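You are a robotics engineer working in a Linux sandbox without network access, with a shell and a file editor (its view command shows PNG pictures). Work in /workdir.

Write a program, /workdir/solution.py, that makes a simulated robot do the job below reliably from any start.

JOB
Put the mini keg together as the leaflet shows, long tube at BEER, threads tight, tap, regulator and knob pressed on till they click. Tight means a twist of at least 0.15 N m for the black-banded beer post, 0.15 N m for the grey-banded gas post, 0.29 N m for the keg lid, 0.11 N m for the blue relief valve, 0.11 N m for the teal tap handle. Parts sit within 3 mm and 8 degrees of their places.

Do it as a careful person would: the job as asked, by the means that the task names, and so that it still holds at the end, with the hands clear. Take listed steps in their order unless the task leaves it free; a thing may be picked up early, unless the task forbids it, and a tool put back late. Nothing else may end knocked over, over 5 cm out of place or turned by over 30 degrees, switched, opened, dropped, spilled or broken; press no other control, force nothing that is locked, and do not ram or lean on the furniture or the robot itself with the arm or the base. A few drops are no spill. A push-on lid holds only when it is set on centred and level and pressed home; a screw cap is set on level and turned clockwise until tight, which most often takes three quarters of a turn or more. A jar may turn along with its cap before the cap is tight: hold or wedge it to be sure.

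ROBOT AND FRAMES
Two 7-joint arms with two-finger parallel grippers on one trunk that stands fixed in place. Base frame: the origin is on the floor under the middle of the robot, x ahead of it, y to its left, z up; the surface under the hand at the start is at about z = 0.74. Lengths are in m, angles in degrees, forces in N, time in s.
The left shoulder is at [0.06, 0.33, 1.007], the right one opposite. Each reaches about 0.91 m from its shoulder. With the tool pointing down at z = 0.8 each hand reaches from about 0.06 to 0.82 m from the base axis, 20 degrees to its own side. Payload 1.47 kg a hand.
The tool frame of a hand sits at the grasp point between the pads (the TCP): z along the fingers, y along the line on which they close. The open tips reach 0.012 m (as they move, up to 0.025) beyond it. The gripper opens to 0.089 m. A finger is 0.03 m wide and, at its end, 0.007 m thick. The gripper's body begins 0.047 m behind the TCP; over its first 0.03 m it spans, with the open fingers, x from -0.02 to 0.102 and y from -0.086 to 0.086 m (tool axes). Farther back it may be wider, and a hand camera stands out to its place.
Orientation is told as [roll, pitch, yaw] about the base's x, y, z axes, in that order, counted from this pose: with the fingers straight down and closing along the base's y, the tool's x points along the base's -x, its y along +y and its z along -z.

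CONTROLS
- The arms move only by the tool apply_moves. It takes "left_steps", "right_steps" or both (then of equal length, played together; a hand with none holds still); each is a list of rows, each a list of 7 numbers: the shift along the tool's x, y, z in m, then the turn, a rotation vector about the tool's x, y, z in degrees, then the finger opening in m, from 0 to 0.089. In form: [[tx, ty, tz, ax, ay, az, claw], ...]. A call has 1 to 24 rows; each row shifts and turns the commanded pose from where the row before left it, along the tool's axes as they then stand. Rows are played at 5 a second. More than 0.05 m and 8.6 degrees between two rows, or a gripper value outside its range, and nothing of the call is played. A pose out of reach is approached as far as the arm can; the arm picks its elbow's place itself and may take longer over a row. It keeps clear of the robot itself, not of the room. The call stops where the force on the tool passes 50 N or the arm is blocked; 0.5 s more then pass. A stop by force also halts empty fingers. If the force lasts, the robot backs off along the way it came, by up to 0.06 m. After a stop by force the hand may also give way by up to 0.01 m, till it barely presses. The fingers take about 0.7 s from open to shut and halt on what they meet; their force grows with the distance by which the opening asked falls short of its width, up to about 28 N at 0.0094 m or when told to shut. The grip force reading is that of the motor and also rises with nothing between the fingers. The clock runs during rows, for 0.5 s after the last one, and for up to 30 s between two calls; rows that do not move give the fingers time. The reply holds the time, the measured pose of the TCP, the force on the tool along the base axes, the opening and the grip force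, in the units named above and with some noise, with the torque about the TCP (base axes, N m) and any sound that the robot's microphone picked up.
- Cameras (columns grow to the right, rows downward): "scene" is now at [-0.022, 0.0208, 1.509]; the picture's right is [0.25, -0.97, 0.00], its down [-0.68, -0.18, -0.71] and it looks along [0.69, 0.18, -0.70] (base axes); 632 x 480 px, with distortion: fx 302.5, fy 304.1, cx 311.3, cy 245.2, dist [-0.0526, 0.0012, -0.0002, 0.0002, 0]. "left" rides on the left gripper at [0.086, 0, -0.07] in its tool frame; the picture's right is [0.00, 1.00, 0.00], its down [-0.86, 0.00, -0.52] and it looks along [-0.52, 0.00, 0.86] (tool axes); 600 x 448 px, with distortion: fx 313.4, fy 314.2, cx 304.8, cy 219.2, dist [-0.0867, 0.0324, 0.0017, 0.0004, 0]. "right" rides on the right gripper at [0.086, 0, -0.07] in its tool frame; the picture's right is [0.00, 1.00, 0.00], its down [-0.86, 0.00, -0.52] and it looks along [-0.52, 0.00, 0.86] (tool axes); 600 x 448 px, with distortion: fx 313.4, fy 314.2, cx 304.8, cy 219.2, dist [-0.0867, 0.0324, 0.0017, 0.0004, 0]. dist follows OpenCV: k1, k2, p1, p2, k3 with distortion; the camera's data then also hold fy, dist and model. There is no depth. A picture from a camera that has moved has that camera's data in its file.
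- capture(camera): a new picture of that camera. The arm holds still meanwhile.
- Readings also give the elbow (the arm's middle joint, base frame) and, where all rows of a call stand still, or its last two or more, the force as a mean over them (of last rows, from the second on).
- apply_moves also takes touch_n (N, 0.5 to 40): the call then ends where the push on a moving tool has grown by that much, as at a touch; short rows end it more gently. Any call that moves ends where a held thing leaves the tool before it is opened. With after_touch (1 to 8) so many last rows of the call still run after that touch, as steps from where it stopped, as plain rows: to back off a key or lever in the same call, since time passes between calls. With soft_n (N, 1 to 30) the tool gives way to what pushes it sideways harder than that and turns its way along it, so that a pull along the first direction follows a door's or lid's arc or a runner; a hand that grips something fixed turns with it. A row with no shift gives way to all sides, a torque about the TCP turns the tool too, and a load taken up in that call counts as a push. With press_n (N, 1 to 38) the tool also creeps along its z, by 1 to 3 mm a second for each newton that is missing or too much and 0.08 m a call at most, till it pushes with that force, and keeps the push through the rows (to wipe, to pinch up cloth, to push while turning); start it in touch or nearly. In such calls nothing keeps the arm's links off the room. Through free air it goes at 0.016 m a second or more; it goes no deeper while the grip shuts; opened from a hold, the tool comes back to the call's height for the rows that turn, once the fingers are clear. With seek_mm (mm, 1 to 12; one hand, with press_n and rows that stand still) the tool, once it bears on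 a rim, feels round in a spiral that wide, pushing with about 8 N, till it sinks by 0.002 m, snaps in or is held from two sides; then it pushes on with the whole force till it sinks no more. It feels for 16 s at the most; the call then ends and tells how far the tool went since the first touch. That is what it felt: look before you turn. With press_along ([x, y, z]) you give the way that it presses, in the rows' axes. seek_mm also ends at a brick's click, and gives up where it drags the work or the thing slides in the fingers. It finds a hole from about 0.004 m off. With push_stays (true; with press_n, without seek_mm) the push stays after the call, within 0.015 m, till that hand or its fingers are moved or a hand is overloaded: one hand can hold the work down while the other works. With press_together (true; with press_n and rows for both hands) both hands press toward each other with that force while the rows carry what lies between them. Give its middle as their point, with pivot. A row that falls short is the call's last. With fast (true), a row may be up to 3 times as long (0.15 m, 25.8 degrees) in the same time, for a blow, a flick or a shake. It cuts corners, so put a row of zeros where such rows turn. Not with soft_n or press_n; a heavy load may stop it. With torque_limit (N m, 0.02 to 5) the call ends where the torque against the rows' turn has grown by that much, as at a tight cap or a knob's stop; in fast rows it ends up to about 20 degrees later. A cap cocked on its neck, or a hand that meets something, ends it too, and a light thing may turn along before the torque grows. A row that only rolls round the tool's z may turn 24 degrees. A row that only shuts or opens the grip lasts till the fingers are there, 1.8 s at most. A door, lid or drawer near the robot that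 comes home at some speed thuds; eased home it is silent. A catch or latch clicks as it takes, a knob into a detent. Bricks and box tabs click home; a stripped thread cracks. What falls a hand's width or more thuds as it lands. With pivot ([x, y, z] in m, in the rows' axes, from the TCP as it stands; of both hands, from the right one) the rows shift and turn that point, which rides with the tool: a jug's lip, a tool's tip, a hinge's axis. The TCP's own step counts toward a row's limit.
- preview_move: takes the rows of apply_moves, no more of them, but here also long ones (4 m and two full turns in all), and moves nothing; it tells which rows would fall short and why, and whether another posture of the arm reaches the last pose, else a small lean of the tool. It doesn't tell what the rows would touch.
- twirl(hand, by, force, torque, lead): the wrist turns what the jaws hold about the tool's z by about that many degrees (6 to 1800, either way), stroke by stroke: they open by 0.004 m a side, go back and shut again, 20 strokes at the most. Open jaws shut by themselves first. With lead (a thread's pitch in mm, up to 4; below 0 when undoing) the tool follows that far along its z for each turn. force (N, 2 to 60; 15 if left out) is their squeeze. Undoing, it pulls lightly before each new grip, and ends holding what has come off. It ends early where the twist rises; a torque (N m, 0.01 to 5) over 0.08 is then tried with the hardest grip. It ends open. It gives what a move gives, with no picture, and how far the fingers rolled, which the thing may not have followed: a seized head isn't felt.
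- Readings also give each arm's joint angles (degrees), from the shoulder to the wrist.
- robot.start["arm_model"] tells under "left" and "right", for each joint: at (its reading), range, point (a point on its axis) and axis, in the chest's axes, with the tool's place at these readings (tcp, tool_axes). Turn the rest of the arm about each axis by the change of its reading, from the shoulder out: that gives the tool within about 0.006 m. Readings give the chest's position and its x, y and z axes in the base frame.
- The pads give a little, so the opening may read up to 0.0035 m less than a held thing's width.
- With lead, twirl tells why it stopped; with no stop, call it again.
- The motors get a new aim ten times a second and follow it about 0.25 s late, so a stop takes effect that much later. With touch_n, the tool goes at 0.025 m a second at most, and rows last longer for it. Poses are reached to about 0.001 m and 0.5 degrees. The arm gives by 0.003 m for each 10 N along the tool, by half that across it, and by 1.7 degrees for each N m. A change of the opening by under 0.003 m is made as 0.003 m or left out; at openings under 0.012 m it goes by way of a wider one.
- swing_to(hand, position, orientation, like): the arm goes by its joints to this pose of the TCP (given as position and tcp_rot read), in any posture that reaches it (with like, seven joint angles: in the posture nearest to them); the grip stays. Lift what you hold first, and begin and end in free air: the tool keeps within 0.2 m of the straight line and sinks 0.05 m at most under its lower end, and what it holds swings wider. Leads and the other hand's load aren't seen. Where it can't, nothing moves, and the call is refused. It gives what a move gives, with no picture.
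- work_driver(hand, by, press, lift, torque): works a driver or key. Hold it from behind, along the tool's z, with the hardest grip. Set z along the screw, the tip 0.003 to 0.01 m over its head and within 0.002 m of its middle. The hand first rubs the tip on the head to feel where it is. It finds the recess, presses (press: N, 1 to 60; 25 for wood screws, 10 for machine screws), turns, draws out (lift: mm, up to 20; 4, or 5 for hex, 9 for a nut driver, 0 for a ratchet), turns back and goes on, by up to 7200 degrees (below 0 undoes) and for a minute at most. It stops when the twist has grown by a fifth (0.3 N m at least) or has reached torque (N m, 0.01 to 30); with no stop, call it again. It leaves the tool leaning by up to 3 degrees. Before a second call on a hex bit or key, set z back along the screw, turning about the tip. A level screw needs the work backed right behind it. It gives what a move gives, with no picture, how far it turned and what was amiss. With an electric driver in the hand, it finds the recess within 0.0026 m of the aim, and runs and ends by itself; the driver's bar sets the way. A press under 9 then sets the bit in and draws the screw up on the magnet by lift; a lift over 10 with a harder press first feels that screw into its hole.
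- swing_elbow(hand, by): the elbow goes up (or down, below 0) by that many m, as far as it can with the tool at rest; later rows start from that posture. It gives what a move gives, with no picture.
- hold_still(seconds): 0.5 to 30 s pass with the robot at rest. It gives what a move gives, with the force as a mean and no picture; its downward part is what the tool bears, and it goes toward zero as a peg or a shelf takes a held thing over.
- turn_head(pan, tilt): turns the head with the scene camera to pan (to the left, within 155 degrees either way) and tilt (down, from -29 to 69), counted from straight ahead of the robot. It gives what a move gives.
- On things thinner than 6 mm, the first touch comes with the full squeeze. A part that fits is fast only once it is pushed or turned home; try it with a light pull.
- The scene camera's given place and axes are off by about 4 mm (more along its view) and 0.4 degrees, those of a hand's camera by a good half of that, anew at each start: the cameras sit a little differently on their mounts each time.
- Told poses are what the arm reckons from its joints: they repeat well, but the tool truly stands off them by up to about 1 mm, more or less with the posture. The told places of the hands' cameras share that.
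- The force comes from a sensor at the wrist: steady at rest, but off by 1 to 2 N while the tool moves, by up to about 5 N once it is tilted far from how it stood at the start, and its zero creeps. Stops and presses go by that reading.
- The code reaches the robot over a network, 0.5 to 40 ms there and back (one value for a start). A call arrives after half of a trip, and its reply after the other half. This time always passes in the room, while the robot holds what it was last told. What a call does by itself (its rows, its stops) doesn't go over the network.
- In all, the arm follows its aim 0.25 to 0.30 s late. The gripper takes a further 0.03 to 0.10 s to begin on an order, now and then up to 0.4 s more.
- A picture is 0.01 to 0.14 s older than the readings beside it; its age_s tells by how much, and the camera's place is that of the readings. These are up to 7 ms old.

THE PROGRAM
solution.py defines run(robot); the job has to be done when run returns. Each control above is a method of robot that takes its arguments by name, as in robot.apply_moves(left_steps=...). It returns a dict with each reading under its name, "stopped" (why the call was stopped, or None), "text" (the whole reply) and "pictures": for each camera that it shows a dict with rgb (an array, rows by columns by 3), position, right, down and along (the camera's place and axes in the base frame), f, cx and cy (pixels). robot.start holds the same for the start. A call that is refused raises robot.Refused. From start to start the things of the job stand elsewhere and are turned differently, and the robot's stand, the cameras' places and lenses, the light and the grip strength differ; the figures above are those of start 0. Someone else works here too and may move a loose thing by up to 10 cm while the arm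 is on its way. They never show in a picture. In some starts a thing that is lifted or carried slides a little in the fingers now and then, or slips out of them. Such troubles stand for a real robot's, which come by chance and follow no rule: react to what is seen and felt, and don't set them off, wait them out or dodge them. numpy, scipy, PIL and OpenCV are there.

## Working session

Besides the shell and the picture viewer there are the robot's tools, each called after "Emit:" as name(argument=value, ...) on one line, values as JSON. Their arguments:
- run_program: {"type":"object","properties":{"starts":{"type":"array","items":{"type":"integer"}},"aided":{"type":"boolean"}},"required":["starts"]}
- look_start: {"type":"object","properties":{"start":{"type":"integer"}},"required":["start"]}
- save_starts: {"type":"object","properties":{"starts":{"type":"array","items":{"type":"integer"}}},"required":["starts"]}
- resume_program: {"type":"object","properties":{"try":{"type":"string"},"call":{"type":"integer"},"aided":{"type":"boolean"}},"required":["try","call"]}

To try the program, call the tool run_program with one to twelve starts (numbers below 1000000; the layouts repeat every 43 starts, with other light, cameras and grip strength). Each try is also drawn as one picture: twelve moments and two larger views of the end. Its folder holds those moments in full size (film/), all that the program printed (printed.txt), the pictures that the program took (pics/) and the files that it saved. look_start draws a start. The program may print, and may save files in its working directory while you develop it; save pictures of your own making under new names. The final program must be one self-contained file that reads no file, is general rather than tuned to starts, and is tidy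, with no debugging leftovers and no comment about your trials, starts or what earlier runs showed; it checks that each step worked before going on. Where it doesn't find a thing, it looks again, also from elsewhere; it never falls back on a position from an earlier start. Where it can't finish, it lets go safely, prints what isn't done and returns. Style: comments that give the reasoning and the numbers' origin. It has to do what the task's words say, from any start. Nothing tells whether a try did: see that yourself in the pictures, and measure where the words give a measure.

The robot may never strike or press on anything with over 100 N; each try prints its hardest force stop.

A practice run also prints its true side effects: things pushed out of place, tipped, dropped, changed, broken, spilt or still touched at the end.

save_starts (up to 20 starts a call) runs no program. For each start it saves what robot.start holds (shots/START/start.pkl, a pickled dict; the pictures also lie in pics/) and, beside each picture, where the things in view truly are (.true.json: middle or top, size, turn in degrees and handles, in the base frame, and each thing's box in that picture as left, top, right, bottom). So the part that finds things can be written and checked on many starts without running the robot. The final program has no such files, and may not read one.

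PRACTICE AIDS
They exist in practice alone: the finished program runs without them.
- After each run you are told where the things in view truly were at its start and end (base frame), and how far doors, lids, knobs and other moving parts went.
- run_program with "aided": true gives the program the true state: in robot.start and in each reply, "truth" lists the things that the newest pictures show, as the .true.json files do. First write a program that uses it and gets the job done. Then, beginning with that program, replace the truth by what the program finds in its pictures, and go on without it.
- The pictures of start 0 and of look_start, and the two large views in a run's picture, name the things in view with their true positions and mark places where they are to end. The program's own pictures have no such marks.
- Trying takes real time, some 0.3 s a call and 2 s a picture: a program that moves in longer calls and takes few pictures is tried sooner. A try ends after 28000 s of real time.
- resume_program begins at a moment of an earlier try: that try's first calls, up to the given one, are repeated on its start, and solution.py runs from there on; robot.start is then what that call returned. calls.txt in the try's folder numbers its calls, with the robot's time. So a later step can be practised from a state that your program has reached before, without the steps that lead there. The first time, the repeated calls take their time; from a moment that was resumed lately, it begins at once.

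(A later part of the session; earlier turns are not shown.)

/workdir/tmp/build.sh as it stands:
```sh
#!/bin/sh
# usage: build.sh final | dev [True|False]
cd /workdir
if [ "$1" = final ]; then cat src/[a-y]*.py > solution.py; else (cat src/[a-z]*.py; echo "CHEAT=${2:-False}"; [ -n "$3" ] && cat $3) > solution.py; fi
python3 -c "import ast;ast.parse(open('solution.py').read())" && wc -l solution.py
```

```bash
cd /workdir && tail -n +331 src/g_job.py
```

```text
        # The fingers may come to rest on a rim or a neighbour and still reach a lying part's middle.
        self.descend(arm, hold, pose, 0.005 if piece.lying else 0.002)
        return True

    def confirm(self, view, piece):
        """The part as a close picture shows it, or None. From afar it can look much the same another way round."""
        steep = unit(view.position - piece.middle)[2] > 0.6
        if not steep:  # from the side a part may be seen against the light, all glare and shade
            view.paints = view.paints.clip(0.4)
        score, found = refit([view], self.keg, piece, 0.008, 12)
        free = piece in self.room.loose and not (piece.upright and piece.kind in IN_STAND)
        attitudes = [STANDING, *FALLEN[piece.kind], *[HEADLONG] * (piece.kind in STUBBY or piece.shape is POST)]
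        if not steep and not piece.lying:  # and it looks much the same either way up
            attitudes = [attitude for attitude in attitudes if attitude[0] % 180]
        spots = piece.place[:3] + square_grid(0.004, 0.004)
        rivals = [pair for attitude in attitudes * free
                  for pair in sightings([view], self.keg, piece.kind, spots, attitude)]
        # The paint tells little where a spout hides the body, or where the lid's top mirrors the wood.
        if not found.lying and (view.hide_nose(found) or piece.kind == "lid"):
            found.foot, fit = locate(view, found.shape, piece.foot, 0.008, piece.axis)
            score = max(score, fit / 2)
        # A lying part has a heading to fit as well, so its score comes out higher.
        best, rival = max(rivals, key=lambda pair: pair[0] * (0.87 if pair[1].lying else 1), default=(0, None))
        if best > max(1.15 * score, 0.2):
            score, found = best, rival
        if free and steep and piece.kind in STUBBY and not found.lying:
            found = way_up(view, found)
        return found if score > 0.12 else None

    def descend(self, arm, hold, pose, short=0.002):
        pose[3] = arm.pose[3] + wrap(pose[3] - arm.pose[3])
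        above = shifted(pose, (hold.rise - 0.01) * UP)
        if arm.play(between(arm.pose, above, 0.005, 5) + between(above, pose, 0.005, 5) + [pose], touch_n=5, free=True):
            if arm.position[2] > pose[2] + short:
                raise arm.missed(pose, "the fingers met something on the way down")

    def grasp(self, arm, width, claw=0.0):
        arm.stay(1, claw=claw)
        if not arm.grips(width):
            raise arm.missed(arm.pose, f"the fingers shut to {arm.gap / MM:.0f} mm")

    def take(self, move):
        arm, hold, self.move, self.offered = move.arm, move.hold, move, None
        self.grasp(arm, hold.width)
        arm.held = hold.draw_in(move.piece.moved(arm.axes.T, -arm.axes.T @ arm.position))
        self.room.loose.remove(move.piece)
        self.room.doubts.discard(move.piece)
        self.rise(arm, 0.035)

    def put_down(self, move):
        arm = move.arm
        self.fly(arm, shifted(move.place, 0.03 * UP))
        # The sensor is off by up to 2 N as the arm sets out, so the light touch is kept for the last of the way.
        if not arm.lower(0.024, 6, 0.004):
            arm.lower(0.018, 2.5)
        load = arm.load
        stop = Piece.at(load.kind, np.array([*load.middle[:2], move.goal.place[2], load.heading]), move.goal.attitude)
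        stop.pallor = move.piece.pallor
        self.room.loose.insert(0, stop)
        self.release(arm, move.hold)

    def put_back(self, move):
        """Puts the carried part down where it came from, unless that was on the keg or the hand,
        as it now holds it, does not get there."""
        attitude = move.piece.laid if move.piece.kind in TOPPLERS else move.piece.attitude
        stops = [*[move.piece] * int(move.piece.place[2] < STAND + 0.01), *self.room.stops(move.piece, attitude)]
        moves = (self.room.move(move.piece, [(0, move.arm, move.hold)], stop) for stop in stops)
        self.put_down(next(filter(None, moves), move._replace(goal=move.piece, place=move.pick)))

    def release(self, arm, hold):
        arm.held = None
        arm.stay(1, claw=hold.opening - 0.004)
        if hold.retreat:
            arm.line(shifted(arm.pose, -hold.retreat * arm.axes[:, 2]), 0.01, settle=1)
        self.rise(arm, hold.rise)

    # ------------------------------------------------------------------ onto the keg

    def mount(self, step):
        """Fetches the part, sets it on and makes it fast. Tells whether that felt right."""
        move = self.fetch(step)
        arm, hold = move.arm, move.hold
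        self.seat(arm, hold, step, move.place[3])
        if step.fixing == "screw":
            return self.screw(step, arm.load.foot, arm, hold)
        if step.fixing == "snap":
            arm.press(26)
        self.release(arm, hold)
        return arm.clicked or not step.fixing

    def finish(self, step, piece):
        """Makes a part fast that is already on its place: turns it on, or presses it down with the
        finger tips, which also feel whether its top is where it belongs."""
        if step.fixing == "screw":
            return self.screw(step, piece.foot)
        if step.kind == "gasket":
            return self.wipe_down(step, piece)
        arm, pose = self.fingertips_over(piece.foot + (piece.shape.height + 0.003) * UP)
        arm.lower(0.037 + piece.foot[2] - step.home, 7)
        arm.press(28 if step.fixing else 10)
        home = abs(arm.position[2] - pose[2] + 0.003 + piece.foot[2] - step.home) < 0.002
        self.rise(arm, 0.03)
        return home and (not step.fixing or any(arm.clicked for arm in self.arms))

    def fingertips_over(self, point, shift=None):
        """Brings shut fingers to 30 mm over the point. Gives the arm and its pose with the tips at that point."""
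        cost, arm, _, pose = self.room.handling(Piece("lid", point), (0, 0), shift)
        if np.isinf(cost):
            raise Mishap("there is no room to press on it")
        self.travel(arm, shifted(pose, 0.03 * UP))
        return arm, pose

    def wipe_down(self, step, gasket):
        """The gasket drops the last 14 mm and may stick on the neck. The finger tips press on its high side and
        slide outward till they, 14 mm thick, go down beside the neck. Tells whether it then lies flat."""
        out = -unit(at_height(gasket.axis, 0))
        if out.any():
            arm, _ = self.fingertips_over(self.keg.site(MIDDLE, step.entry + 0.002) + 0.024 * out, 0.008 * out)
            arm.lower(0.034, 3)
            arm.line(shifted(arm.pose, 0.008 * out), MM, settle=4, press_n=5, press_along=(arm.axes.T @ -UP).tolist())
            self.rise(arm, 0.035)
            gasket = self.inspect(step)
        return bool(gasket) and gasket.foot[2] < step.home + 0.004

    def hover(self, arm, hold, step, heading):
        """Holds the part off to the side of its place as the camera sees it, so that both show."""
        pose = hold.poses(self.keg.site(step.site, step.entry), np.array([heading]))[0]
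        sight = unit(hold.piece.foot - CAMERA)
        distance = min(self.keg.tops[step.site][0].radius, 0.023) + max(hold.piece.shape.radius, 0.014)
        aside = axes_of(pose) @ np.cross(sight, [0, 1, 0]) * distance
        if step.kind == "long tube":  # its end has to show against bare steel: behind the port, away from the labels
            aside = 0.022 * level(heading + 90)
            aside *= np.sign(aside @ (self.keg.site(MIDDLE, 0) + 0.07 * level(self.keg.place[2]) - pose[:3]))
        self.fly(arm, shifted(pose, aside + (0.012 + max(0, -aside[2])) * UP))

    def sight(self, arm, hold, step):
        """Measures the part in the hand and its place on the keg in one picture, so that the camera's errors cancel.
        The place is the mean of what the labels and its own outline tell; None if neither shows where it was."""
        view = arm.look()
        arm.held = hold.piece = in_hand(view, hold)
        view.hide(arm.load.points())
        shape, z = self.keg.tops[step.site]
        feet = [self.keg.site(step.site, z)] if self.keg.follow(view, 0.003, 0) else []
        foot, fit = locate(view, shape, self.keg.site(step.site, z), 0.0014 if feet else 0.0028)
        feet += [foot] * int(fit > 0.25)
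        return np.mean(feet, 0) if feet else None

    def seat(self, arm, hold, step, heading):
        """Sets the part on its place, and a threaded one into its thread. After a miss it looks at the
        keg anew, and from the third try on it aims round the place."""
        misses = [np.zeros(3)] * 2 + list(2.5 * MM * level(np.array([0, 180, 90, 270.0]) + heading))
        for attempt, miss in enumerate(misses):
            if attempt in (1, 4):
                self.view_keg(arm)
            self.hover(arm, hold, step, heading)
            if not arm.grips(hold.width):
                raise Mishap("it has shifted in the fingers")
            tilt, target = hold.tilt, self.sight(arm, hold, step)
            if abs(hold.tilt - tilt) > 6:  # it has tipped between the pads, and the hand has to tip back as far
                cost, pose = self.room.best_pose(arm, hold, self.room.goal(step, hold), 0.02, prefer=heading)
                if np.isinf(cost):
                    raise Mishap("it has tipped in the fingers")
                heading = pose[3]
                self.hover(arm, hold, step, heading)
                target = self.sight(arm, hold, step)
            if target is None and attempt == 0:
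                continue
            target = self.keg.site(step.site, DECK) if target is None else target
            entered = self.set_on(arm, hold, step, target + miss, attempt > 0)
            if entered and (step.fixing != "screw" or self.catch_thread(arm, hold, step)):
                return
            arm.stay(1, claw=0.0)
            if arm.line(shifted(arm.pose, max(step.entry + 0.008 - arm.load.foot[2], 0) * UP), 0.002, touch_n=7):
                arm.held = None
                raise Mishap("it is stuck on its place")
            if entered and step.kind == "gas post":  # the beer post goes over this port too, but does not screw on
                self.move.piece.pallor -= 2
                if self.move.piece.pallor < -3:
                    raise Mishap("it seems to be the other post")
        raise Mishap("it would not go on")

    def set_on(self, arm, hold, step, target, wary):
        """Lowers the part until it touches, and tells by the depth whether it went in."""
        heading, goal = arm.pose[3], self.room.goal(step, hold)
        self.offered = goal
        if step.kind in NOSES:
            heading += wrap(hold.heading(goal.nose) - heading)
        rest = goal.foot[2]
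        over = hold.poses(at_height(target, step.entry + 0.006), np.array([heading]))[0]
        beside = shifted(over, max(0, arm.pose[2] - over[2]) * UP)
        arm.play(between(arm.pose, beside, 0.02, 7) + between(beside, over, 0.01, 7) + [over], free=True)
        if step.kind in TOPPLERS:
            # A push would tip these in the fingers, so they only peck. Once the tip is in, they go down
            # along their own axis.
            for peck in PECKS:
                raised = shifted(arm.pose, (over[2] - 0.003 - arm.pose[2]) * UP)
                arm.play([raised] + [shifted(over, peck - 0.003 * UP)] * 2, free=True)
                if not arm.lower(0.009, 2.5, 1.3 * MM):
                    axis = arm.load.axis
                    arm.line(shifted(arm.pose, axis * (rest - arm.load.foot[2]) / axis[2]), 0.005, touch_n=8)
                    break
        else:
            # A push slides it in over the chamfers; from farther off it has to feel for the hole.
            arm.lower(step.entry + 0.006 - rest + 0.004, 7)
            if arm.load.foot[2] > rest + 0.003 or (wary and step.fixing == "screw"):
                arm.press(8, seek_mm=4)
        return arm.load.foot[2] < rest + 0.003

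    # ------------------------------------------------------------------ threads

    def catch_thread(self, arm, hold, step):
        """Gives the part its first stroke, and tells whether the thread holds it."""
        foot = arm.load.foot
        _, low = self.room.swing(arm, hold, foot, arm.pose[3])
        arm.stay(1, claw=arm.gap - 0.005)
        self.stroke(arm, hold, step, foot, low)
        return arm.pull()

    def regrip(self, step, foot, arm, hold):
        """Changes to the hand and the grip that turn the part best: upright, only the last joint has to move."""
        better, grip = self.room.turner(step.kind, foot, arm, hold)
        if grip is not hold:
            piece, (heading, _) = Piece(step.kind, foot), self.room.swing(better, grip, foot)
            if hold:
                heading -= (heading - arm.pose[3]) % 60 * ("post" in step.kind)  # onto flats of the hexagon
                self.release(arm, hold)
            poses = (grip.poses(piece.foot, np.array([heading]))[0] for _ in range(2))
            if not any(self.approach(better, grip, pose, piece) for pose in poses):
                raise Mishap("it was not found again on the keg")
            foot[:] = piece.foot
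            self.grasp(better, grip.width, grip.width - 0.005)
        return better, grip

    def screw(self, step, foot, arm=None, hold=None):
        """Turns the part clockwise stroke by stroke: fast and with a light grip until the twist rises, then tight."""
        if arm:
            arm.held = None
        arm, hold = self.regrip(step, foot, arm, hold)
        high, low = self.room.swing(arm, hold, foot, arm.pose[3])
        turned, width = 0.0, arm.gap
        while turned < 2400:
            if arm.pose[3] < low + 40:
                back = high - arm.pose[3]
                back -= back % 60 * ("post" in step.kind)
                if back < 30:
                    raise Mishap("there is no room to turn it")
                arm.stay(1, claw=width + 0.01)
                headings = arm.pose[3] + np.linspace(0, back, 1 + int(np.ceil(back / 20)))
                arm.play(hold.poses(foot, np.append(headings[1:], [headings[-1]] * 2)), fast=True, free=True)
            self.grasp(arm, width, width - 0.004)
            start = arm.pose[3]
            snug = self.stroke(arm, hold, step, foot, low) and arm.pose[3] > low + 15
            if snug and self.tighten(arm, hold, step, foot, low, width):
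                self.release(arm, hold)
                return True
            turned += max(start - arm.pose[3], 30)
        raise Mishap("it does not get tight")

    def stroke(self, arm, hold, step, foot, low):
        """Turns down to that heading, following the thread. Tells whether the twist stopped it:
        0.07 N m is more than a free thread takes and less than the light grip passes on."""
        start, stride = arm.pose[3], 23.5 if abs(hold.tilt) < 2 else 12
        headings = np.linspace(start, low, 1 + max(1, int(np.ceil((start - low) / stride))))[1:]
        feet = foot - np.outer(np.minimum((start - headings) / 360 * step.pitch, max(0, foot[2] - step.home)), UP)
        stopped = arm.play(hold.poses(feet, headings), torque_limit=0.07, fast=True)
        foot[2] -= min((start - arm.pose[3]) / 360 * step.pitch, max(0, foot[2] - step.home))
        return stopped is not None

    def tighten(self, arm, hold, step, foot, low, width):
        """Turns on with the hardest grip, a few degrees at a time and with the twist read at rest. Tells whether
        it reached 1.3 times what is asked, or, where the pads or the keg slip before that, at least 1.1 times."""
        arm.stay(1, claw=width + 0.008)
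        slack, twists = arm.twist(foot), [0.0]
        self.grasp(arm, width)
        while arm.pose[3] > low and max(twists) < 1.3 * step.twist:
            if len(twists) > 7 and max(twists[-7:]) < max(twists[:-7]) + 0.01:
                return max(twists) > 1.1 * step.twist
            turned = arm.pose - [0, 0, 0, 2 if twists[-1] < 0.7 * step.twist else 1, 0]
            arm.play(hold.poses(foot, turned[3:4]))
            twists.append(arm.twist(foot) - slack)
        return max(twists) >= 1.3 * step.twist


def run(robot):
    job = Job(robot)
    try:
        job.run()
    except Exception as trouble:  # whatever it was, the hands have to let go and get clear
        job.give_up(trouble)
```

```bash
cd /workdir && rm -rf src_v42 && cp -r src src_v42 && (time timeout 500 python3 tmp/t42.py '044_start11[12]') 2>&1 | tail -30; sh tmp/build.sh dev False
```

```text
044_start111 first 42s
044_start112 first 38s
long tube  up    true [0.34 0.5 ] med 0.42 false [] rival [0. 0.]
long tube  lying true [] med 0.00 false [0.16 0.16 0.17] rival []
short tube up    true [0.38 0.44] med 0.41 false [] rival [0. 0.]
poppet     up    true [0.41 0.41 0.46] med 0.44 false [] rival [0.53 0.57 0.65]
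gas post   up    true [0.35 0.36] med 0.35 false [] rival [0. 0.]
beer post  up    true [0.41 0.47] med 0.44 false [] rival [0. 0.]
gasket     up    true [0.67 0.68] med 0.67 false [] rival [0. 0.]
gasket     lying true [] med 0.00 false [0.15] rival []
lid        up    true [0.55 0.61] med 0.58 false [] rival [0.29 0.45]
valve      up    true [0.64 0.66] med 0.65 false [] rival [0.79 0.8 ]
tap        up    true [0.3  0.43] med 0.37 false [] rival [0. 0.]
regulator  up    true [0.25 0.25] med 0.25 false [] rival [0. 0.]
handle     up    true [0.51 0.59] med 0.55 false [] rival [0.3  0.33]
knob       up    true [0.57 0.62] med 0.59 false [] rival [0.55 0.61]

real	0m44.269s
user	1m25.631s
sys	0m0.637s
2394 solution.py
```

Emit:
run_program(starts=[105,107,108,109,110,117], aided=true)

```text
start 105: the program ran to its end; ended at 762 s after 428 calls; force stops 0; side effects: none; picture: runs/045_start105/film.png
truly, at the start (base frame, m): long dip tube middle [0.636, 0.22, 0.82], turned -83.0 degrees; poppet middle [0.647, 0.125, 0.772], turned -83.0 degrees; short dip tube middle [0.702, 0.055, 0.745], turned -131.0 degrees; poppet middle [0.653, 0.077, 0.772], turned -83.0 degrees; lid gasket middle [0.417, 0.093, 0.743], turned -12.0 degrees; black-banded beer post middle [0.463, 0.165, 0.76], turned -126.0 degrees; black beer tap middle [0.725, -0.273, 0.772], turned -18.0 degrees; grey-banded gas post middle [0.408, -0.104, 0.76], turned -90.0 degrees; grey gas regulator middle [0.582, -0.35, 0.772], turned 17.0 degrees; keg lid middle [0.52, -0.27, 0.749], turned 71.0 degrees; blue relief valve middle [0.418, -0.196, 0.75], turned -14.0 degrees; teal tap handle middle [0.694, -0.405, 0.767], turned -71.0 degrees; yellow pressure knob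 middle [0.395, -0.262, 0.747], turned 172.0 degrees; mini keg middle [0.55, -0.1, 0.843], turned -90.0 degrees; tube stand middle [0.645, 0.149, 0.754], turned -83.0 degrees
truly, at the end (base frame, m): long dip tube middle [0.549, -0.169, 0.844], turned -75.0 degrees; poppet middle [0.549, -0.169, 0.921], turned -86.0 degrees; poppet middle [0.552, -0.033, 0.921], turned -85.0 degrees; lid gasket middle [0.55, -0.1, 0.903], turned -57.0 degrees; black-banded beer post middle [0.549, -0.169, 0.92], turned -107.0 degrees; black beer tap middle [0.533, -0.169, 0.959], turned -91.0 degrees; grey-banded gas post middle [0.551, -0.033, 0.92], turned -154.0 degrees; grey gas regulator middle [0.547, -0.033, 0.958], turned -93.0 degrees; keg lid middle [0.55, -0.101, 0.915], turned 171.0 degrees; blue relief valve middle [0.55, -0.101, 0.929], turned 148.0 degrees; teal tap handle middle [0.549, -0.169, 1.006], turned -83.0 degrees; yellow pressure knob middle [0.551, -0.033, 0.986], turned -179.0 degrees; blue hose plug middle [0.361, 0.499, 0.748], turned 0.0 degrees; worn washer middle [0.41, -0.6, 0.744], turned -90.0 degrees; blue hose plug middle [0.429, 0.499, 0.748], turned 0.0 degrees; knurled bonnet middle [0.41, -0.7, 0.75], turned 90.0 degrees
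t46 LYING short tube [0.702, 0.055, 0.745] 85 found
real 914 cpu 59 mem 430

start 107: the program ran to its end; ended at 714 s after 383 calls; force stops 0; side effects: none; picture: runs/045_start107/film.png
truly, at the start (base frame, m): long dip tube middle [0.577, 0.457, 0.82], turned -81.0 degrees; poppet middle [0.591, 0.362, 0.772], turned -81.0 degrees; short dip tube middle [0.524, 0.247, 0.759], turned -36.0 degrees; poppet middle [0.599, 0.315, 0.772], turned -81.0 degrees; lid gasket middle [0.465, 0.349, 0.743], turned -2.0 degrees; black-banded beer post middle [0.646, 0.235, 0.76], turned 158.0 degrees; black beer tap middle [0.59, -0.07, 0.772], turned -36.0 degrees; grey gas regulator middle [0.613, -0.228, 0.772], turned -156.0 degrees; keg lid middle [0.427, -0.078, 0.749], turned 91.0 degrees; blue relief valve middle [0.507, -0.066, 0.75], turned 149.0 degrees; teal tap handle middle [0.359, 0.079, 0.767], turned -80.0 degrees; yellow pressure knob middle [0.427, -0.22, 0.747], turned -2.0 degrees; valve rest middle [0.52, -0.17, 0.745], turned -90.0 degrees; mini keg middle [0.55, 0.1, 0.843], turned -90.0 degrees; new washer middle [0.51, -0.4, 0.756], turned -90.0 degrees; worn washer middle [0.41, -0.4, 0.744], turned -90.0 degrees
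truly, at the end (base frame, m): poppet middle [0.53, 0.169, 0.921], turned -81.0 degrees; lid gasket middle [0.531, 0.102, 0.903], turned -4.0 degrees; black-banded beer post middle [0.53, 0.034, 0.92], turned -118.0 degrees; black beer tap middle [0.514, 0.034, 0.959], turned -91.0 degrees; grey-banded gas post middle [0.53, 0.17, 0.92], turned -48.0 degrees; grey gas regulator middle [0.525, 0.17, 0.958], turned -87.0 degrees; keg lid middle [0.53, 0.102, 0.915], turned 103.0 degrees; blue relief valve middle [0.53, 0.102, 0.929], turned -139.0 degrees; teal tap handle middle [0.53, 0.034, 1.006], turned -62.0 degrees; yellow pressure knob middle [0.53, 0.17, 0.986], turned -40.0 degrees; blue gas hose middle [0.395, 0.609, 0.744]; knurled bonnet middle [0.41, -0.5, 0.75], turned 90.0 degrees; blue hose plug middle [0.361, 0.698, 0.748], turned 0.0 degrees; blue hose plug middle [0.429, 0.698, 0.748], turned 0.0 degrees; red hose plug middle [0.476, 0.698, 0.748], turned 0.0 degrees; red gas hose middle [0.51, 0.609, 0.744]
t199 no plan gas post [ 0.153 -0.004  0.74 ]
real 873 cpu 75 mem 436

start 108: the program ran to its end; ended at 753 s after 407 calls; force stops 0; side effects: none; picture: runs/045_start108/film.png
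truly, at the start (base frame, m): long dip tube middle [0.649, 0.346, 0.82], turned -96.0 degrees; poppet middle [0.639, 0.25, 0.772], turned -96.0 degrees; short dip tube middle [0.518, 0.177, 0.759], turned -155.0 degrees; poppet middle [0.634, 0.203, 0.772], turned -96.0 degrees; lid gasket middle [0.454, 0.25, 0.743], turned -76.0 degrees; black-banded beer post middle [0.624, -0.091, 0.76], turned 123.0 degrees; black beer tap middle [0.596, -0.153, 0.772], turned 81.0 degrees; grey-banded gas post middle [0.485, 0.338, 0.76], turned -14.0 degrees; grey gas regulator middle [0.588, -0.312, 0.772], turned -113.0 degrees; keg lid middle [0.387, -0.132, 0.749], turned 60.0 degrees; blue relief valve middle [0.418, -0.297, 0.75], turned -79.0 degrees; teal tap handle middle [0.356, 0.007, 0.767], turned 50.0 degrees; yellow pressure knob middle [0.589, -0.216, 0.747], turned 89.0 degrees; mini keg middle [0.55, 0.05, 0.843], turned -90.0 degrees; tube stand middle [0.641, 0.274, 0.754], turned -96.0 degrees; valve rest middle [0.52, -0.22, 0.745], turned -90.0 degrees
truly, at the end (base frame, m): poppet middle [0.551, 0.116, 0.921], turned -97.0 degrees; lid gasket middle [0.55, 0.049, 0.903], turned -76.0 degrees; black-banded beer post middle [0.549, -0.019, 0.92], turned -74.0 degrees; black beer tap middle [0.532, -0.02, 0.959], turned -87.0 degrees; grey-banded gas post middle [0.551, 0.117, 0.92], turned -4.0 degrees; grey gas regulator middle [0.546, 0.117, 0.958], turned -92.0 degrees; keg lid middle [0.55, 0.049, 0.915], turned 143.0 degrees; blue relief valve middle [0.55, 0.049, 0.929], turned -20.0 degrees; teal tap handle middle [0.548, -0.019, 1.006], turned 61.0 degrees; yellow pressure knob middle [0.551, 0.117, 0.986], turned 111.0 degrees; knurled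 bonnet middle [0.41, -0.55, 0.75], turned 90.0 degrees; blue hose plug middle [0.361, 0.649, 0.748], turned 0.0 degrees; blue gas hose middle [0.395, 0.559, 0.744]; blue hose plug middle [0.429, 0.649, 0.748], turned 0.0 degrees; red hose plug middle [0.476, 0.649, 0.748], turned 0.0 degrees; worn washer middle [0.41, -0.45, 0.744], turned -90.0 degrees
t49 MISSED valve [-0.132 -0.348  0.74 ]
t459 BAD CONFIRM valve
t594 regulator: it is no longer where it was
real 899 cpu 76 mem 438

start 109: the program ran to its end; ended at 979 s after 544 calls; force stops 0; side effects: none; picture: runs/045_start109/film.png
truly, at the start (base frame, m): long dip tube middle [0.663, 0.305, 0.82], turned -98.0 degrees; poppet middle [0.649, 0.21, 0.772], turned -98.0 degrees; short dip tube middle [0.581, 0.265, 0.759], turned 104.0 degrees; poppet middle [0.642, 0.163, 0.772], turned -98.0 degrees; lid gasket middle [0.434, 0.25, 0.743], turned 103.0 degrees; black-banded beer post middle [0.568, 0.343, 0.76], turned 88.0 degrees; black beer tap middle [0.601, -0.262, 0.772], turned -113.0 degrees; grey-banded gas post middle [0.36, 0.156, 0.76], turned 74.0 degrees; grey gas regulator middle [0.512, -0.397, 0.772], turned 175.0 degrees; keg lid middle [0.454, -0.191, 0.749], turned -33.0 degrees; blue relief valve middle [0.458, -0.294, 0.75], turned 88.0 degrees; teal tap handle middle [0.415, -0.034, 0.767], turned 0.0 degrees; yellow pressure knob middle [0.368, -0.236, 0.747], turned -93.0 degrees; mini keg middle [0.55, 0.0, 0.843], turned -90.0 degrees; valve rest middle [0.52, -0.27, 0.745], turned -90.0 degrees
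truly, at the end (base frame, m): lid gasket middle [0.547, -0.003, 0.903], turned 144.0 degrees; black-banded beer post middle [0.545, -0.071, 0.92], turned 91.0 degrees; black beer tap middle [0.529, -0.071, 0.959], turned -92.0 degrees; grey-banded gas post middle [0.551, 0.064, 0.92], turned 74.0 degrees; grey gas regulator middle [0.546, 0.065, 0.958], turned -94.0 degrees; keg lid middle [0.548, -0.004, 0.915], turned -12.0 degrees; blue relief valve middle [0.548, -0.004, 0.929], turned 103.0 degrees; teal tap handle middle [0.545, -0.071, 1.006], turned 58.0 degrees; yellow pressure knob middle [0.551, 0.064, 0.986], turned -168.0 degrees; blue hose plug middle [0.361, 0.598, 0.748], turned 0.0 degrees; knurled bonnet middle [0.41, -0.6, 0.75], turned 90.0 degrees; blue hose plug middle [0.429, 0.598, 0.748], turned 0.0 degrees; blue gas hose middle [0.395, 0.509, 0.744]; worn washer middle [0.41, -0.5, 0.744], turned -90.0 degrees; red hose plug middle [0.476, 0.598, 0.748], turned 0.0 degrees; new washer middle [0.51, -0.5, 0.756], turned -90.0 degrees
t806 handle: it would not go on
t850 LYING handle [0.387, -0.052, 0.752] 87 found
real 1265 cpu 74 mem 439

start 110: the program ran to its end; ended at 780 s after 456 calls; force stops 0; side effects: none; picture: runs/045_start110/film.png
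truly, at the start (base frame, m): long dip tube middle [0.652, 0.298, 0.82], turned -93.0 degrees; poppet middle [0.647, 0.202, 0.772], turned -93.0 degrees; short dip tube middle [0.531, 0.19, 0.759], turned -111.0 degrees; poppet middle [0.644, 0.154, 0.772], turned -93.0 degrees; lid gasket middle [0.454, 0.166, 0.743], turned -53.0 degrees; black-banded beer post middle [0.56, 0.138, 0.76], turned 87.0 degrees; black beer tap middle [0.655, -0.139, 0.772], turned 79.0 degrees; grey-banded gas post middle [0.492, 0.319, 0.76], turned 15.0 degrees; grey gas regulator middle [0.688, -0.289, 0.772], turned 78.0 degrees; keg lid middle [0.389, 0.056, 0.749], turned -109.0 degrees; blue relief valve middle [0.379, -0.309, 0.75], turned 131.0 degrees; teal tap handle middle [0.625, -0.317, 0.767], turned -102.0 degrees; yellow pressure knob middle [0.343, -0.21, 0.747], turned 82.0 degrees; valve rest middle [0.52, -0.27, 0.745], turned -90.0 degrees; mini keg middle [0.55, 0.0, 0.843], turned -90.0 degrees; new washer middle [0.51, -0.5, 0.756], turned -90.0 degrees
truly, at the end (base frame, m): poppet middle [0.552, 0.067, 0.921], turned -94.0 degrees; lid gasket middle [0.55, -0.001, 0.903], turned -54.0 degrees; black-banded beer post middle [0.549, -0.069, 0.92], turned 108.0 degrees; black beer tap middle [0.533, -0.069, 0.959], turned -89.0 degrees; grey-banded gas post middle [0.552, 0.067, 0.92], turned 25.0 degrees; grey gas regulator middle [0.547, 0.067, 0.958], turned -91.0 degrees; keg lid middle [0.55, -0.001, 0.915], turned -109.0 degrees; blue relief valve middle [0.55, -0.001, 0.929], turned 175.0 degrees; teal tap handle middle [0.549, -0.069, 1.006], turned -92.0 degrees; yellow pressure knob middle [0.552, 0.067, 0.986], turned -167.0 degrees; blue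 hose plug middle [0.361, 0.599, 0.748], turned 0.0 degrees; knurled bonnet middle [0.41, -0.6, 0.75], turned 90.0 degrees; blue hose plug middle [0.429, 0.599, 0.748], turned 0.0 degrees; blue gas hose middle [0.395, 0.509, 0.744]; worn washer middle [0.41, -0.5, 0.744], turned -90.0 degrees; red hose plug middle [0.476, 0.599, 0.748], turned 0.0 degrees
t49 MISSED valve [-0.171 -0.309  0.74 ]
t349 lid: the lid slipped out
t392 lid: the lid slipped out
real 903 cpu 77 mem 436

start 117: the program ran to its end; ended at 676 s after 363 calls; force stops 0; side effects: none; picture: runs/045_start117/film.png
truly, at the start (base frame, m): long dip tube middle [0.739, 0.379, 0.82], turned -96.0 degrees; poppet middle [0.728, 0.284, 0.772], turned -96.0 degrees; short dip tube middle [0.701, 0.359, 0.759], turned -37.0 degrees; poppet middle [0.723, 0.236, 0.772], turned -96.0 degrees; lid gasket middle [0.55, 0.285, 0.743], turned -173.0 degrees; black-banded beer post middle [0.448, 0.086, 0.76], turned -28.0 degrees; black beer tap middle [0.699, -0.143, 0.772], turned -150.0 degrees; grey-banded gas post middle [0.647, 0.275, 0.76], turned 68.0 degrees; grey gas regulator middle [0.519, -0.151, 0.772], turned -59.0 degrees; keg lid middle [0.625, -0.34, 0.749], turned 0.0 degrees; blue relief valve middle [0.493, -0.295, 0.75], turned -25.0 degrees; teal tap handle middle [0.63, -0.12, 0.767], turned -119.0 degrees; yellow pressure knob middle [0.464, -0.219, 0.747], turned -145.0 degrees; mini keg middle [0.6, 0.05, 0.843], turned -90.0 degrees; valve rest middle [0.57, -0.22, 0.745], turned -90.0 degrees; tube stand middle [0.731, 0.308, 0.754], turned -96.0 degrees
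truly, at the end (base frame, m): lid gasket middle [0.602, 0.049, 0.903], turned -178.0 degrees; black-banded beer post middle [0.6, -0.019, 0.92], turned -90.0 degrees; black beer tap middle [0.584, -0.019, 0.959], turned -89.0 degrees; grey-banded gas post middle [0.602, 0.117, 0.92], turned 153.0 degrees; grey gas regulator middle [0.598, 0.117, 0.958], turned -93.0 degrees; keg lid middle [0.601, 0.049, 0.915], turned -9.0 degrees; blue relief valve middle [0.601, 0.049, 0.929], turned -13.0 degrees; teal tap handle middle [0.6, -0.019, 1.006], turned -94.0 degrees; yellow pressure knob middle [0.602, 0.117, 0.986], turned 146.0 degrees; blue hose plug middle [0.411, 0.649, 0.748], turned 0.0 degrees; blue gas hose middle [0.445, 0.559, 0.744]; knurled bonnet middle [0.46, -0.55, 0.75], turned 90.0 degrees; blue hose plug middle [0.479, 0.649, 0.748], turned 0.0 degrees; worn washer middle [0.46, -0.45, 0.744], turned -90.0 degrees; red hose plug middle [0.526, 0.649, 0.748], turned 0.0 degrees; red gas hose middle [0.56, 0.559, 0.744]
real 802 cpu 60 mem 430
```

```bash
cd /workdir && grep -n -E "== plan|SET|CHECK|TRUE|confirm|sight:|CAUGHT|TIGHT|FINISH|stock|!!" runs/045_start109/log.txt | awk -F'[ :]' '{print}' | tail -75 | cut -c1-220
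```

```text
277:      sight: in hand moved [0. 0. 0.] lean 0.1 0.0 keg moved [ 0.1 -0.3] site [ 0.5 -0. ] true-believed [-0.3  0.3  0.6] tilt 1
280:      SET True aim err [-0.2 -0.3] foot z 0.9139
286:      TRUE [-1.4 -0.2  0. ] tilt 0 yaw 146.0
287:      CHECK gasket [-1.7  0.1  0. ] 0
288:== plan lid right cost 0.9 tilt -5 width 58 pick [ 0.4524 -0.1916  0.765  30.     -5.    ] place [ 0.5502 -0.0003  0.938  60.     -5.    ]
292:      confirm err [-0.4 -0.1  0. ] nose None moved 1.0
298:      sight: in hand moved [-0.8  0.   0.1] lean -0.0 0.0 keg moved [-1.4  0.6] site [0.2 0.7] true-believed [0.6 1.5 0.7] tilt 0
301:      SET True aim err [ 1.3 -0.2] foot z 0.9116
306:      CAUGHT True
311:      confirm err [-0.8  0.7 -0.4] nose None moved 1.0
326:      TIGHT False lid 0.030 turned 236
347:      TIGHT False lid 0.041 turned 708
362:      TIGHT True lid 0.479 turned 1042
368:      TRUE [ 1.1 -0.9  0. ] tilt 0 yaw -9.0
369:      CHECK lid [0. 0. 0.] 0
370:== plan valve right cost 1.8 tilt 0 width 21 pick [ 0.4576 -0.2953  0.7725 52.5     0.    ] place [ 0.5489  0.0009  0.9545 60.      0.    ]
373:      confirm err [-0.4  0.8  0. ] nose None moved 1.0
379:      sight: in hand moved [-0.4  0.   0. ] lean -0.1 0.0 keg moved [ 0.  -0.3] site [0.2 0.3] true-believed [0.1 0.8 0.5] tilt 0
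382:      SET True aim err [0.5 0.1] foot z 0.9218
387:      CAUGHT True
415:      TIGHT True valve 0.160 turned 1063
421:      TRUE [ 1.2 -0.8  0. ] tilt 0 yaw 106.0
422:      CHECK valve [0. 0. 0.] 0
423:== plan tap right cost 0.7 tilt 0 width 27 pick [  0.6156  -0.2673   0.7828 -23.       0.    ] place [ 0.5488 -0.0672  0.9708 -0.0126  0.    ]
426:      confirm err [-0.1  0.9  0. ] nose -1.0 moved 1.0
432:      sight: in hand moved [-1.  0.  0.] lean 1.0 0.0 keg moved [-0.2  0.8] site [ 0.3 -0.3] true-believed [ 0.7  0.7 -0.2] tilt 0
435:      SET True aim err [ 0.  -0.3] foot z 0.9278
444:      TRUE [ 0.8 -0.7  0. ] tilt 0 yaw -89.0
445:      CHECK tap [0.5 0.  0. ] 0
446:== plan regulator right cost 0.9 tilt 0 width 28 pick [  0.5102  -0.4006   0.7828 -95.       0.    ] place [   0.549     0.069     0.9708 -359.9226    0.    ]
449:      confirm err [-0.7  0.2  0. ] nose 2.0 moved 2.0
456:      sight: in hand moved [-0.8  0.   0. ] lean 0.0 0.0 keg moved [ 0.1 -0.8] site [-0.2  0.3] true-believed [1.6 0.3 0.2] tilt 0
459:      SET True aim err [-0.1  0.3] foot z 0.9276
468:      TRUE [ 0.9 -1.2  0. ] tilt 0 yaw -91.0
469:      CHECK regulator [0. 0. 0.] 0
470:== plan handle left cost 3.1 tilt -20 width 26 pick [  0.4108  -0.035    0.7945 195.     -20.    ] place [  0.5487  -0.0656   1.04   105.     -20.    ]
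474:      confirm err [-0.   0.1  0. ] nose None moved 3.0
481:      sight: in hand moved [-1.9  0.   0.7] lean -1.0 0.0 keg moved [ 1.  -0.2] site [-0.3  0.1] true-believed [4.  0.7 1.2] tilt 3
484:      SET True aim err [0.2 0.5] foot z 0.9879
488:      CAUGHT False
496:      sight: in hand moved [ 0.1  0.  -0.1] lean -2.5 0.0 keg moved [0.3 0. ] site [-0.2  0.3] true-believed [5.8 0.8 1.3] tilt 3
501:      SET True aim err [2.7 0.8] foot z 0.9807
505:      CAUGHT False
510:      sight: in hand moved [ 0.4  0.  -0.3] lean -4.4 0.0 keg moved [-0.1  0.3] site [-0.2  0.3] true-believed [7.1 0.4 0.9] tilt 7
515:      SET True aim err [ 1.1 -0.5] foot z 0.9814
519:      CAUGHT False
524:      sight: in hand moved [-2.5  0.   1.3] lean 0.1 0.0 keg moved [ 0.1 -0.6] site [-0.2  0.3] true-believed [ 9.2 -0.4  0.1] tilt 15
529:      SET True aim err [2.2 4.8] foot z 0.9769
533:      CAUGHT False
541:      sight: in hand moved [-6.9  0.   3.7] lean -0.0 0.0 keg moved [0.4 0.6] site [-0.2  0.3] true-believed [16.8  0.7  2.5] tilt 20
546:      SET True aim err [-5.1  0.6] foot z 0.9688
550:      CAUGHT False
555:      sight: in hand moved [0. 0. 0.] lean 0.1 0.0 keg moved [ 0.  -0.1] site [-0.2  0.4] true-believed [17.2  0.9  2.4] tilt 18
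560:      SET True aim err [-1.6 -4. ] foot z 0.9701
564:      CAUGHT False
567:!! handle: it would not go on
579:      CHECK handle None 0
598:!! LYING handle [0.387, -0.052, 0.752] 87 found
599:stock [('handle', [0.407, -0.034, 0.751], 87), ('knob', [0.366, -0.237, 0.74], 0)] keg [ 0.5493 -0.0022 -1.6326] leaflet [ 0.7239  0.0244 -1.    ]
600:== plan handle left cost 6.6 tilt 62 width 25 pick [   0.3774   -0.0544    0.7711 -145.3178  -25.    ] place [  0.5091   0.2564   0.7809 240.      62.    ]
604:      confirm lying [-0.1 -0.6  0.1] heading -142 lean 87 -37.0 87
614:== plan handle left cost 0.5 tilt 0 width 26 pick [  0.4989   0.2398   0.7909 352.5      0.    ] place [  0.5473  -0.0701   1.0364 352.5      0.    ]
617:      confirm err [-1.9  0.5  0. ] nose None moved 1.0
623:      sight: in hand moved [ 0.5  0.  -0. ] lean -1.0 0.0 keg moved [0.2 0.5] site [ 0.2 -0.3] true-believed [ 1.  -0.3 -0. ] tilt 0
626:      SET True aim err [ 1.5 -0.3] foot z 0.9822
631:      CAUGHT True
648:      TIGHT True handle 0.146 turned 1349
654:      TRUE [ 0.5 -0.2  0. ] tilt 0 yaw 58.0
655:      CHECK handle [0. 0. 1.] 0
656:== plan knob right cost 3.4 tilt -10 width 28 pick [  0.3663  -0.2366   0.77     0.     -10.    ] place [  0.5509   0.065    1.01   285.     -10.    ]
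660:      confirm err [-1.   0.1  0. ] nose None moved 2.0
666:      sight: in hand moved [-0.2  0.   0. ] lean -1.4 0.0 keg moved [0. 0.] site [-0.7 -0.6] true-believed [ 1.4 -1.1 -0. ] tilt 0
669:      SET True aim err [ 0.8 -0.1] foot z 0.9796
678:      TRUE [ 1.2 -1.1  0. ] tilt 0 yaw -168.0
679:      CHECK knob [0.  0.5 0. ] 0
```

```bash
cd /workdir && grep -n -E "valve|stock" runs/045_start108/log.txt | cut -c1-240 | head -40; cat src/z_dev.py | sed -n 1,80p | cut -c1-200
```

```text
36:!! MISSED valve [-0.132 -0.348  0.74 ]
37:stock [('long tube', [0.649, 0.347, 0.748], 0), ('short tube', [0.516, 0.178, 0.74], 0), ('poppet', [0.633, 0.204, 0.76], 0), ('poppet', [0.639, 0.252, 0.76], 0), ('beer post', [0.623, -0.091, 0.74], 0), ('gas post', [0.485, 0.34, 0.74],
295:== plan valve right cost 7.0 tilt 13 width 21 pick [  0.4191  -0.2962   0.7698  53.6539 -25.    ] place [  0.3822   0.1617   0.7717 105.      13.    ]
298:#231   pic 042 approach valve
308:== plan valve left cost 2.5 tilt -5 width 21 pick [ 0.3798  0.1706  0.7737  7.5    -5.    ] place [ 0.5487  0.05    0.9557  0.     -5.    ]
311:#242   pic 043 approach valve
313:!! BAD CONFIRM valve
314:== plan valve left cost 7.5 tilt 38 width 21 pick [  0.3807   0.1626   0.7658 -77.2495   0.    ] place [  0.4399   0.2321   0.7729 262.5     38.    ]
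316:#244   pic 044 approach valve
326:== plan valve left cost 1.8 tilt -5 width 21 pick [ 0.4395  0.2305  0.7737  0.     -5.    ] place [ 0.5487  0.05    0.9557  0.     -5.    ]
328:#254   pic 045 approach valve
334:#259   pic 046 sight valve
348:#270   pic 047 approach valve
375:      TIGHT True valve 0.170 turned 1067
380:#300   pic 048 view_keg valve
383:      CHECK valve [ 0.  -0.5  0. ] 0
436:stock [('regulator', [0.556, -0.275, 0.74], 0), ('handle', [0.354, 0.007, 0.74], 0), ('knob', [0.589, -0.216, 0.74], 0)] keg [ 0.5492  0.0497 -1.0529] leaflet [ 0.7468  0.1388 -4.    ]


# ============================== development only ==============================
import re, pickle, time, traceback, builtins, os
np.set_printoptions(precision=4, suppress=True, linewidth=200)
NAMES={'long dip tube':'long tube','short dip tube':'short tube','poppet':'poppet','grey-banded gas post':'gas post','black-banded beer post':'beer post','lid gasket':'gasket','keg lid':'lid','blue re
class DEV: job=None; n=0; calls=0; t=0; tag=''; truth=None; T={}; log=None; cheat=False; surveys=0; most=5; pressed=False; turned=0
def note(*a):
    if DEV.log is None: DEV.log=open('log.txt','w')
    builtins.print(*a,file=DEV.log,flush=True)
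def print(*a): note('!!',*a); builtins.print('t%.0f'%DEV.t,*a)
def truefoot(t):
    n=NAMES[t['name']]; c=np.array(t['centre']); off={'tap':0.016,'regulator':0.0045}.get(n,0)
    return at_height(c-off*level(np.array(t['yaw']-90.)),t['foot_top_z'][0])
class Spy:
    def __init__(s,r): s.r=r; s.start=r.start; s.Refused=r.Refused; s.last=r.start
    def __getattr__(s,name):
        def f(**k):
            out=getattr(s.r,name)(**k); DEV.calls+=1
            if name=='capture':
                c=k['camera']; p=dict(out['pictures'][c]); DEV.n+=1; DEV.truth=out.get('truth'); j=DEV.job
                a=[a for a in j.arms if a.side==c]
                fr=[f.name for f in traceback.extract_stack()[:-1] if f.name not in('look','f','wrapped')][-1]
                p.update(cam=c,tag=fr+' '+(j.steps[0].kind if j.steps else ''),truth=DEV.truth,call=DEV.calls,read={kk:v for kk,v in {**s.last,**out}.items() if kk not in('pictures','truth')},
                         keg=j.keg.place.copy(),todo=len(j.steps),leaflet=j.room.leaflet.place.copy(),mount=a[0].mount.copy() if a else None,cast=a[0].cast.copy() if a else None,
                         held=a and a[0].held and (a[0].held.kind,a[0].held.foot.copy(),a[0].held.axis.copy(),a[0].held.nose),lowest=j.move and j.move.hold.lowest,
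                         loose=[(q.kind,q.foot.copy(),q.axis.copy(),q.nose) for q in j.room.loose],stand=j.room.stand)
                pickle.dump(p,open('p%03d.pkl'%DEV.n,'wb')); note('#%d   pic %03d %s'%(DEV.calls,DEV.n,p['tag']))
                return out
            s.last=out; DEV.t=out['t']; h=k.get('hand') or ('left' if 'left_steps' in k else 'right')
            extra=[l for l in out['text'].split('\n') if not l.startswith(('left','right','chest','head','t:','truth','stopped'))]
            R=Rotation.from_euler('xyz',out[h+'_tcp_rot'],degrees=True).as_matrix()*[-1,1,-1]
            fr=[f.name for f in traceback.extract_stack()[:-1] if f.name not in('call','send','play','line','stay','f','wrapped')][-1]
            note('#%d t%.1f %s %s n%d'%(DEV.calls,out['t'],h[0],fr if name=='apply_moves' else name,len(k.get(h+'_steps',[]))),','.join('%s=%s'%(kk[:6],np.round(np.array(v,float),2)) for kk,v in k.ite
                 '%.4f %.4f %.4f'%tuple(out[h+'_position']),'h%.1f t%.1f'%(wrap(bearing(R[:,1])+90),np.degrees(np.arctan2(R[2,0],-R[2,2]))),'F%.1f,%.1f,%.1f'%tuple(out[h+'_contact_force']),'T%.2f,%.2f
                 'q3=%.0f q7=%.0f'%(out[h+'_joint angles'][2],out[h+'_joint angles'][6]),re.sub(r' \(\w+ hand\)|stopped in |the force on the tool changed by as much as was asked|; the commanded.*','',
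            return out
        return f
def true_pieces(truth):
    return [(Piece(NAMES[t['name']],truefoot(t),UP,level(t['yaw']-90.) if NAMES[t['name']] in NOSES else None),t) for t in truth or [] if t['name'] in NAMES]
def boxmid(q): return q.middle+(0 if q.nose is None else q.nose*{'tap':0.016,'regulator':0.0045}[q.kind])
def wrap_method(cls,name,after=None,before=None):
    old=getattr(cls,name)
    def wrapped(self,*a,**k):
        if before: before(self,*a)
        r=old(self,*a,**k)
        if after:
            o=after(self,r,*a)
            if o is not None: r=o
        return r
    setattr(cls,name,wrapped)
_look=Arm.look
def look(self):
    v=_look(self); v.truth=DEV.truth; return v
Arm.look=look
def after_stock(job,r,views):
    T={}
    for v in views:
        for p,t in true_pieces(v.truth): T[(p.kind,tuple(t['centre']))]=(p,t)
    want=[s.kind for s in job.steps]; good=[]
    for p,t in T.values():
        if p.kind not in want or (min(apart(p.foot,job.keg.site(s,0)) for s in(BEER,MIDDLE,GAS))<0.01 and t['tilt']<30 and p.foot[2]>0.76): continue
        if t['tilt']>8:
            m=[q for q in job.room.loose if q.kind==p.kind and (not q.upright or t['tilt']<30) and np.linalg.norm(boxmid(q)-t['centre'])<0.007]
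            print('LYING',p.kind,t['centre'],t['tilt'],'found' if m else 'MISSED'); good+=m[:1]; continue
        m=[q for q in job.room.loose if q.kind==p.kind and q.upright and np.linalg.norm(q.middle-p.middle)<0.006 and (p.nose is None or p.nose@q.nose>0.96)]
        if not m and DEV.cheat!=2: print('MISSED',p.kind,(p.foot-job.keg.site(0,0)).round(3))
        good.append(m[0] if m else p)
    if T and DEV.cheat: job.room.loose=good; job.room.stand=[] if DEV.surveys==0 else job.room.stand; job.room.note_stand()
    note('stock',[(q.kind,q.foot.round(3).tolist(),round(q.lean)) for q in job.room.loose],'keg',job.keg.place,'leaflet',job.room.leaflet.place)
_stock=Job.take_stock
def take_stock(job,views):
    if DEV.cheat!=2: _stock(job,views)
    else: job.room.loose=[]
    after_stock(job,None,views)
Job.take_stock=take_stock
def before_survey(job):
    DEV.surveys+=1
    if DEV.surveys>DEV.most: raise RuntimeError('dev stop')
wrap_method(Job,'survey',None,before_survey)
```

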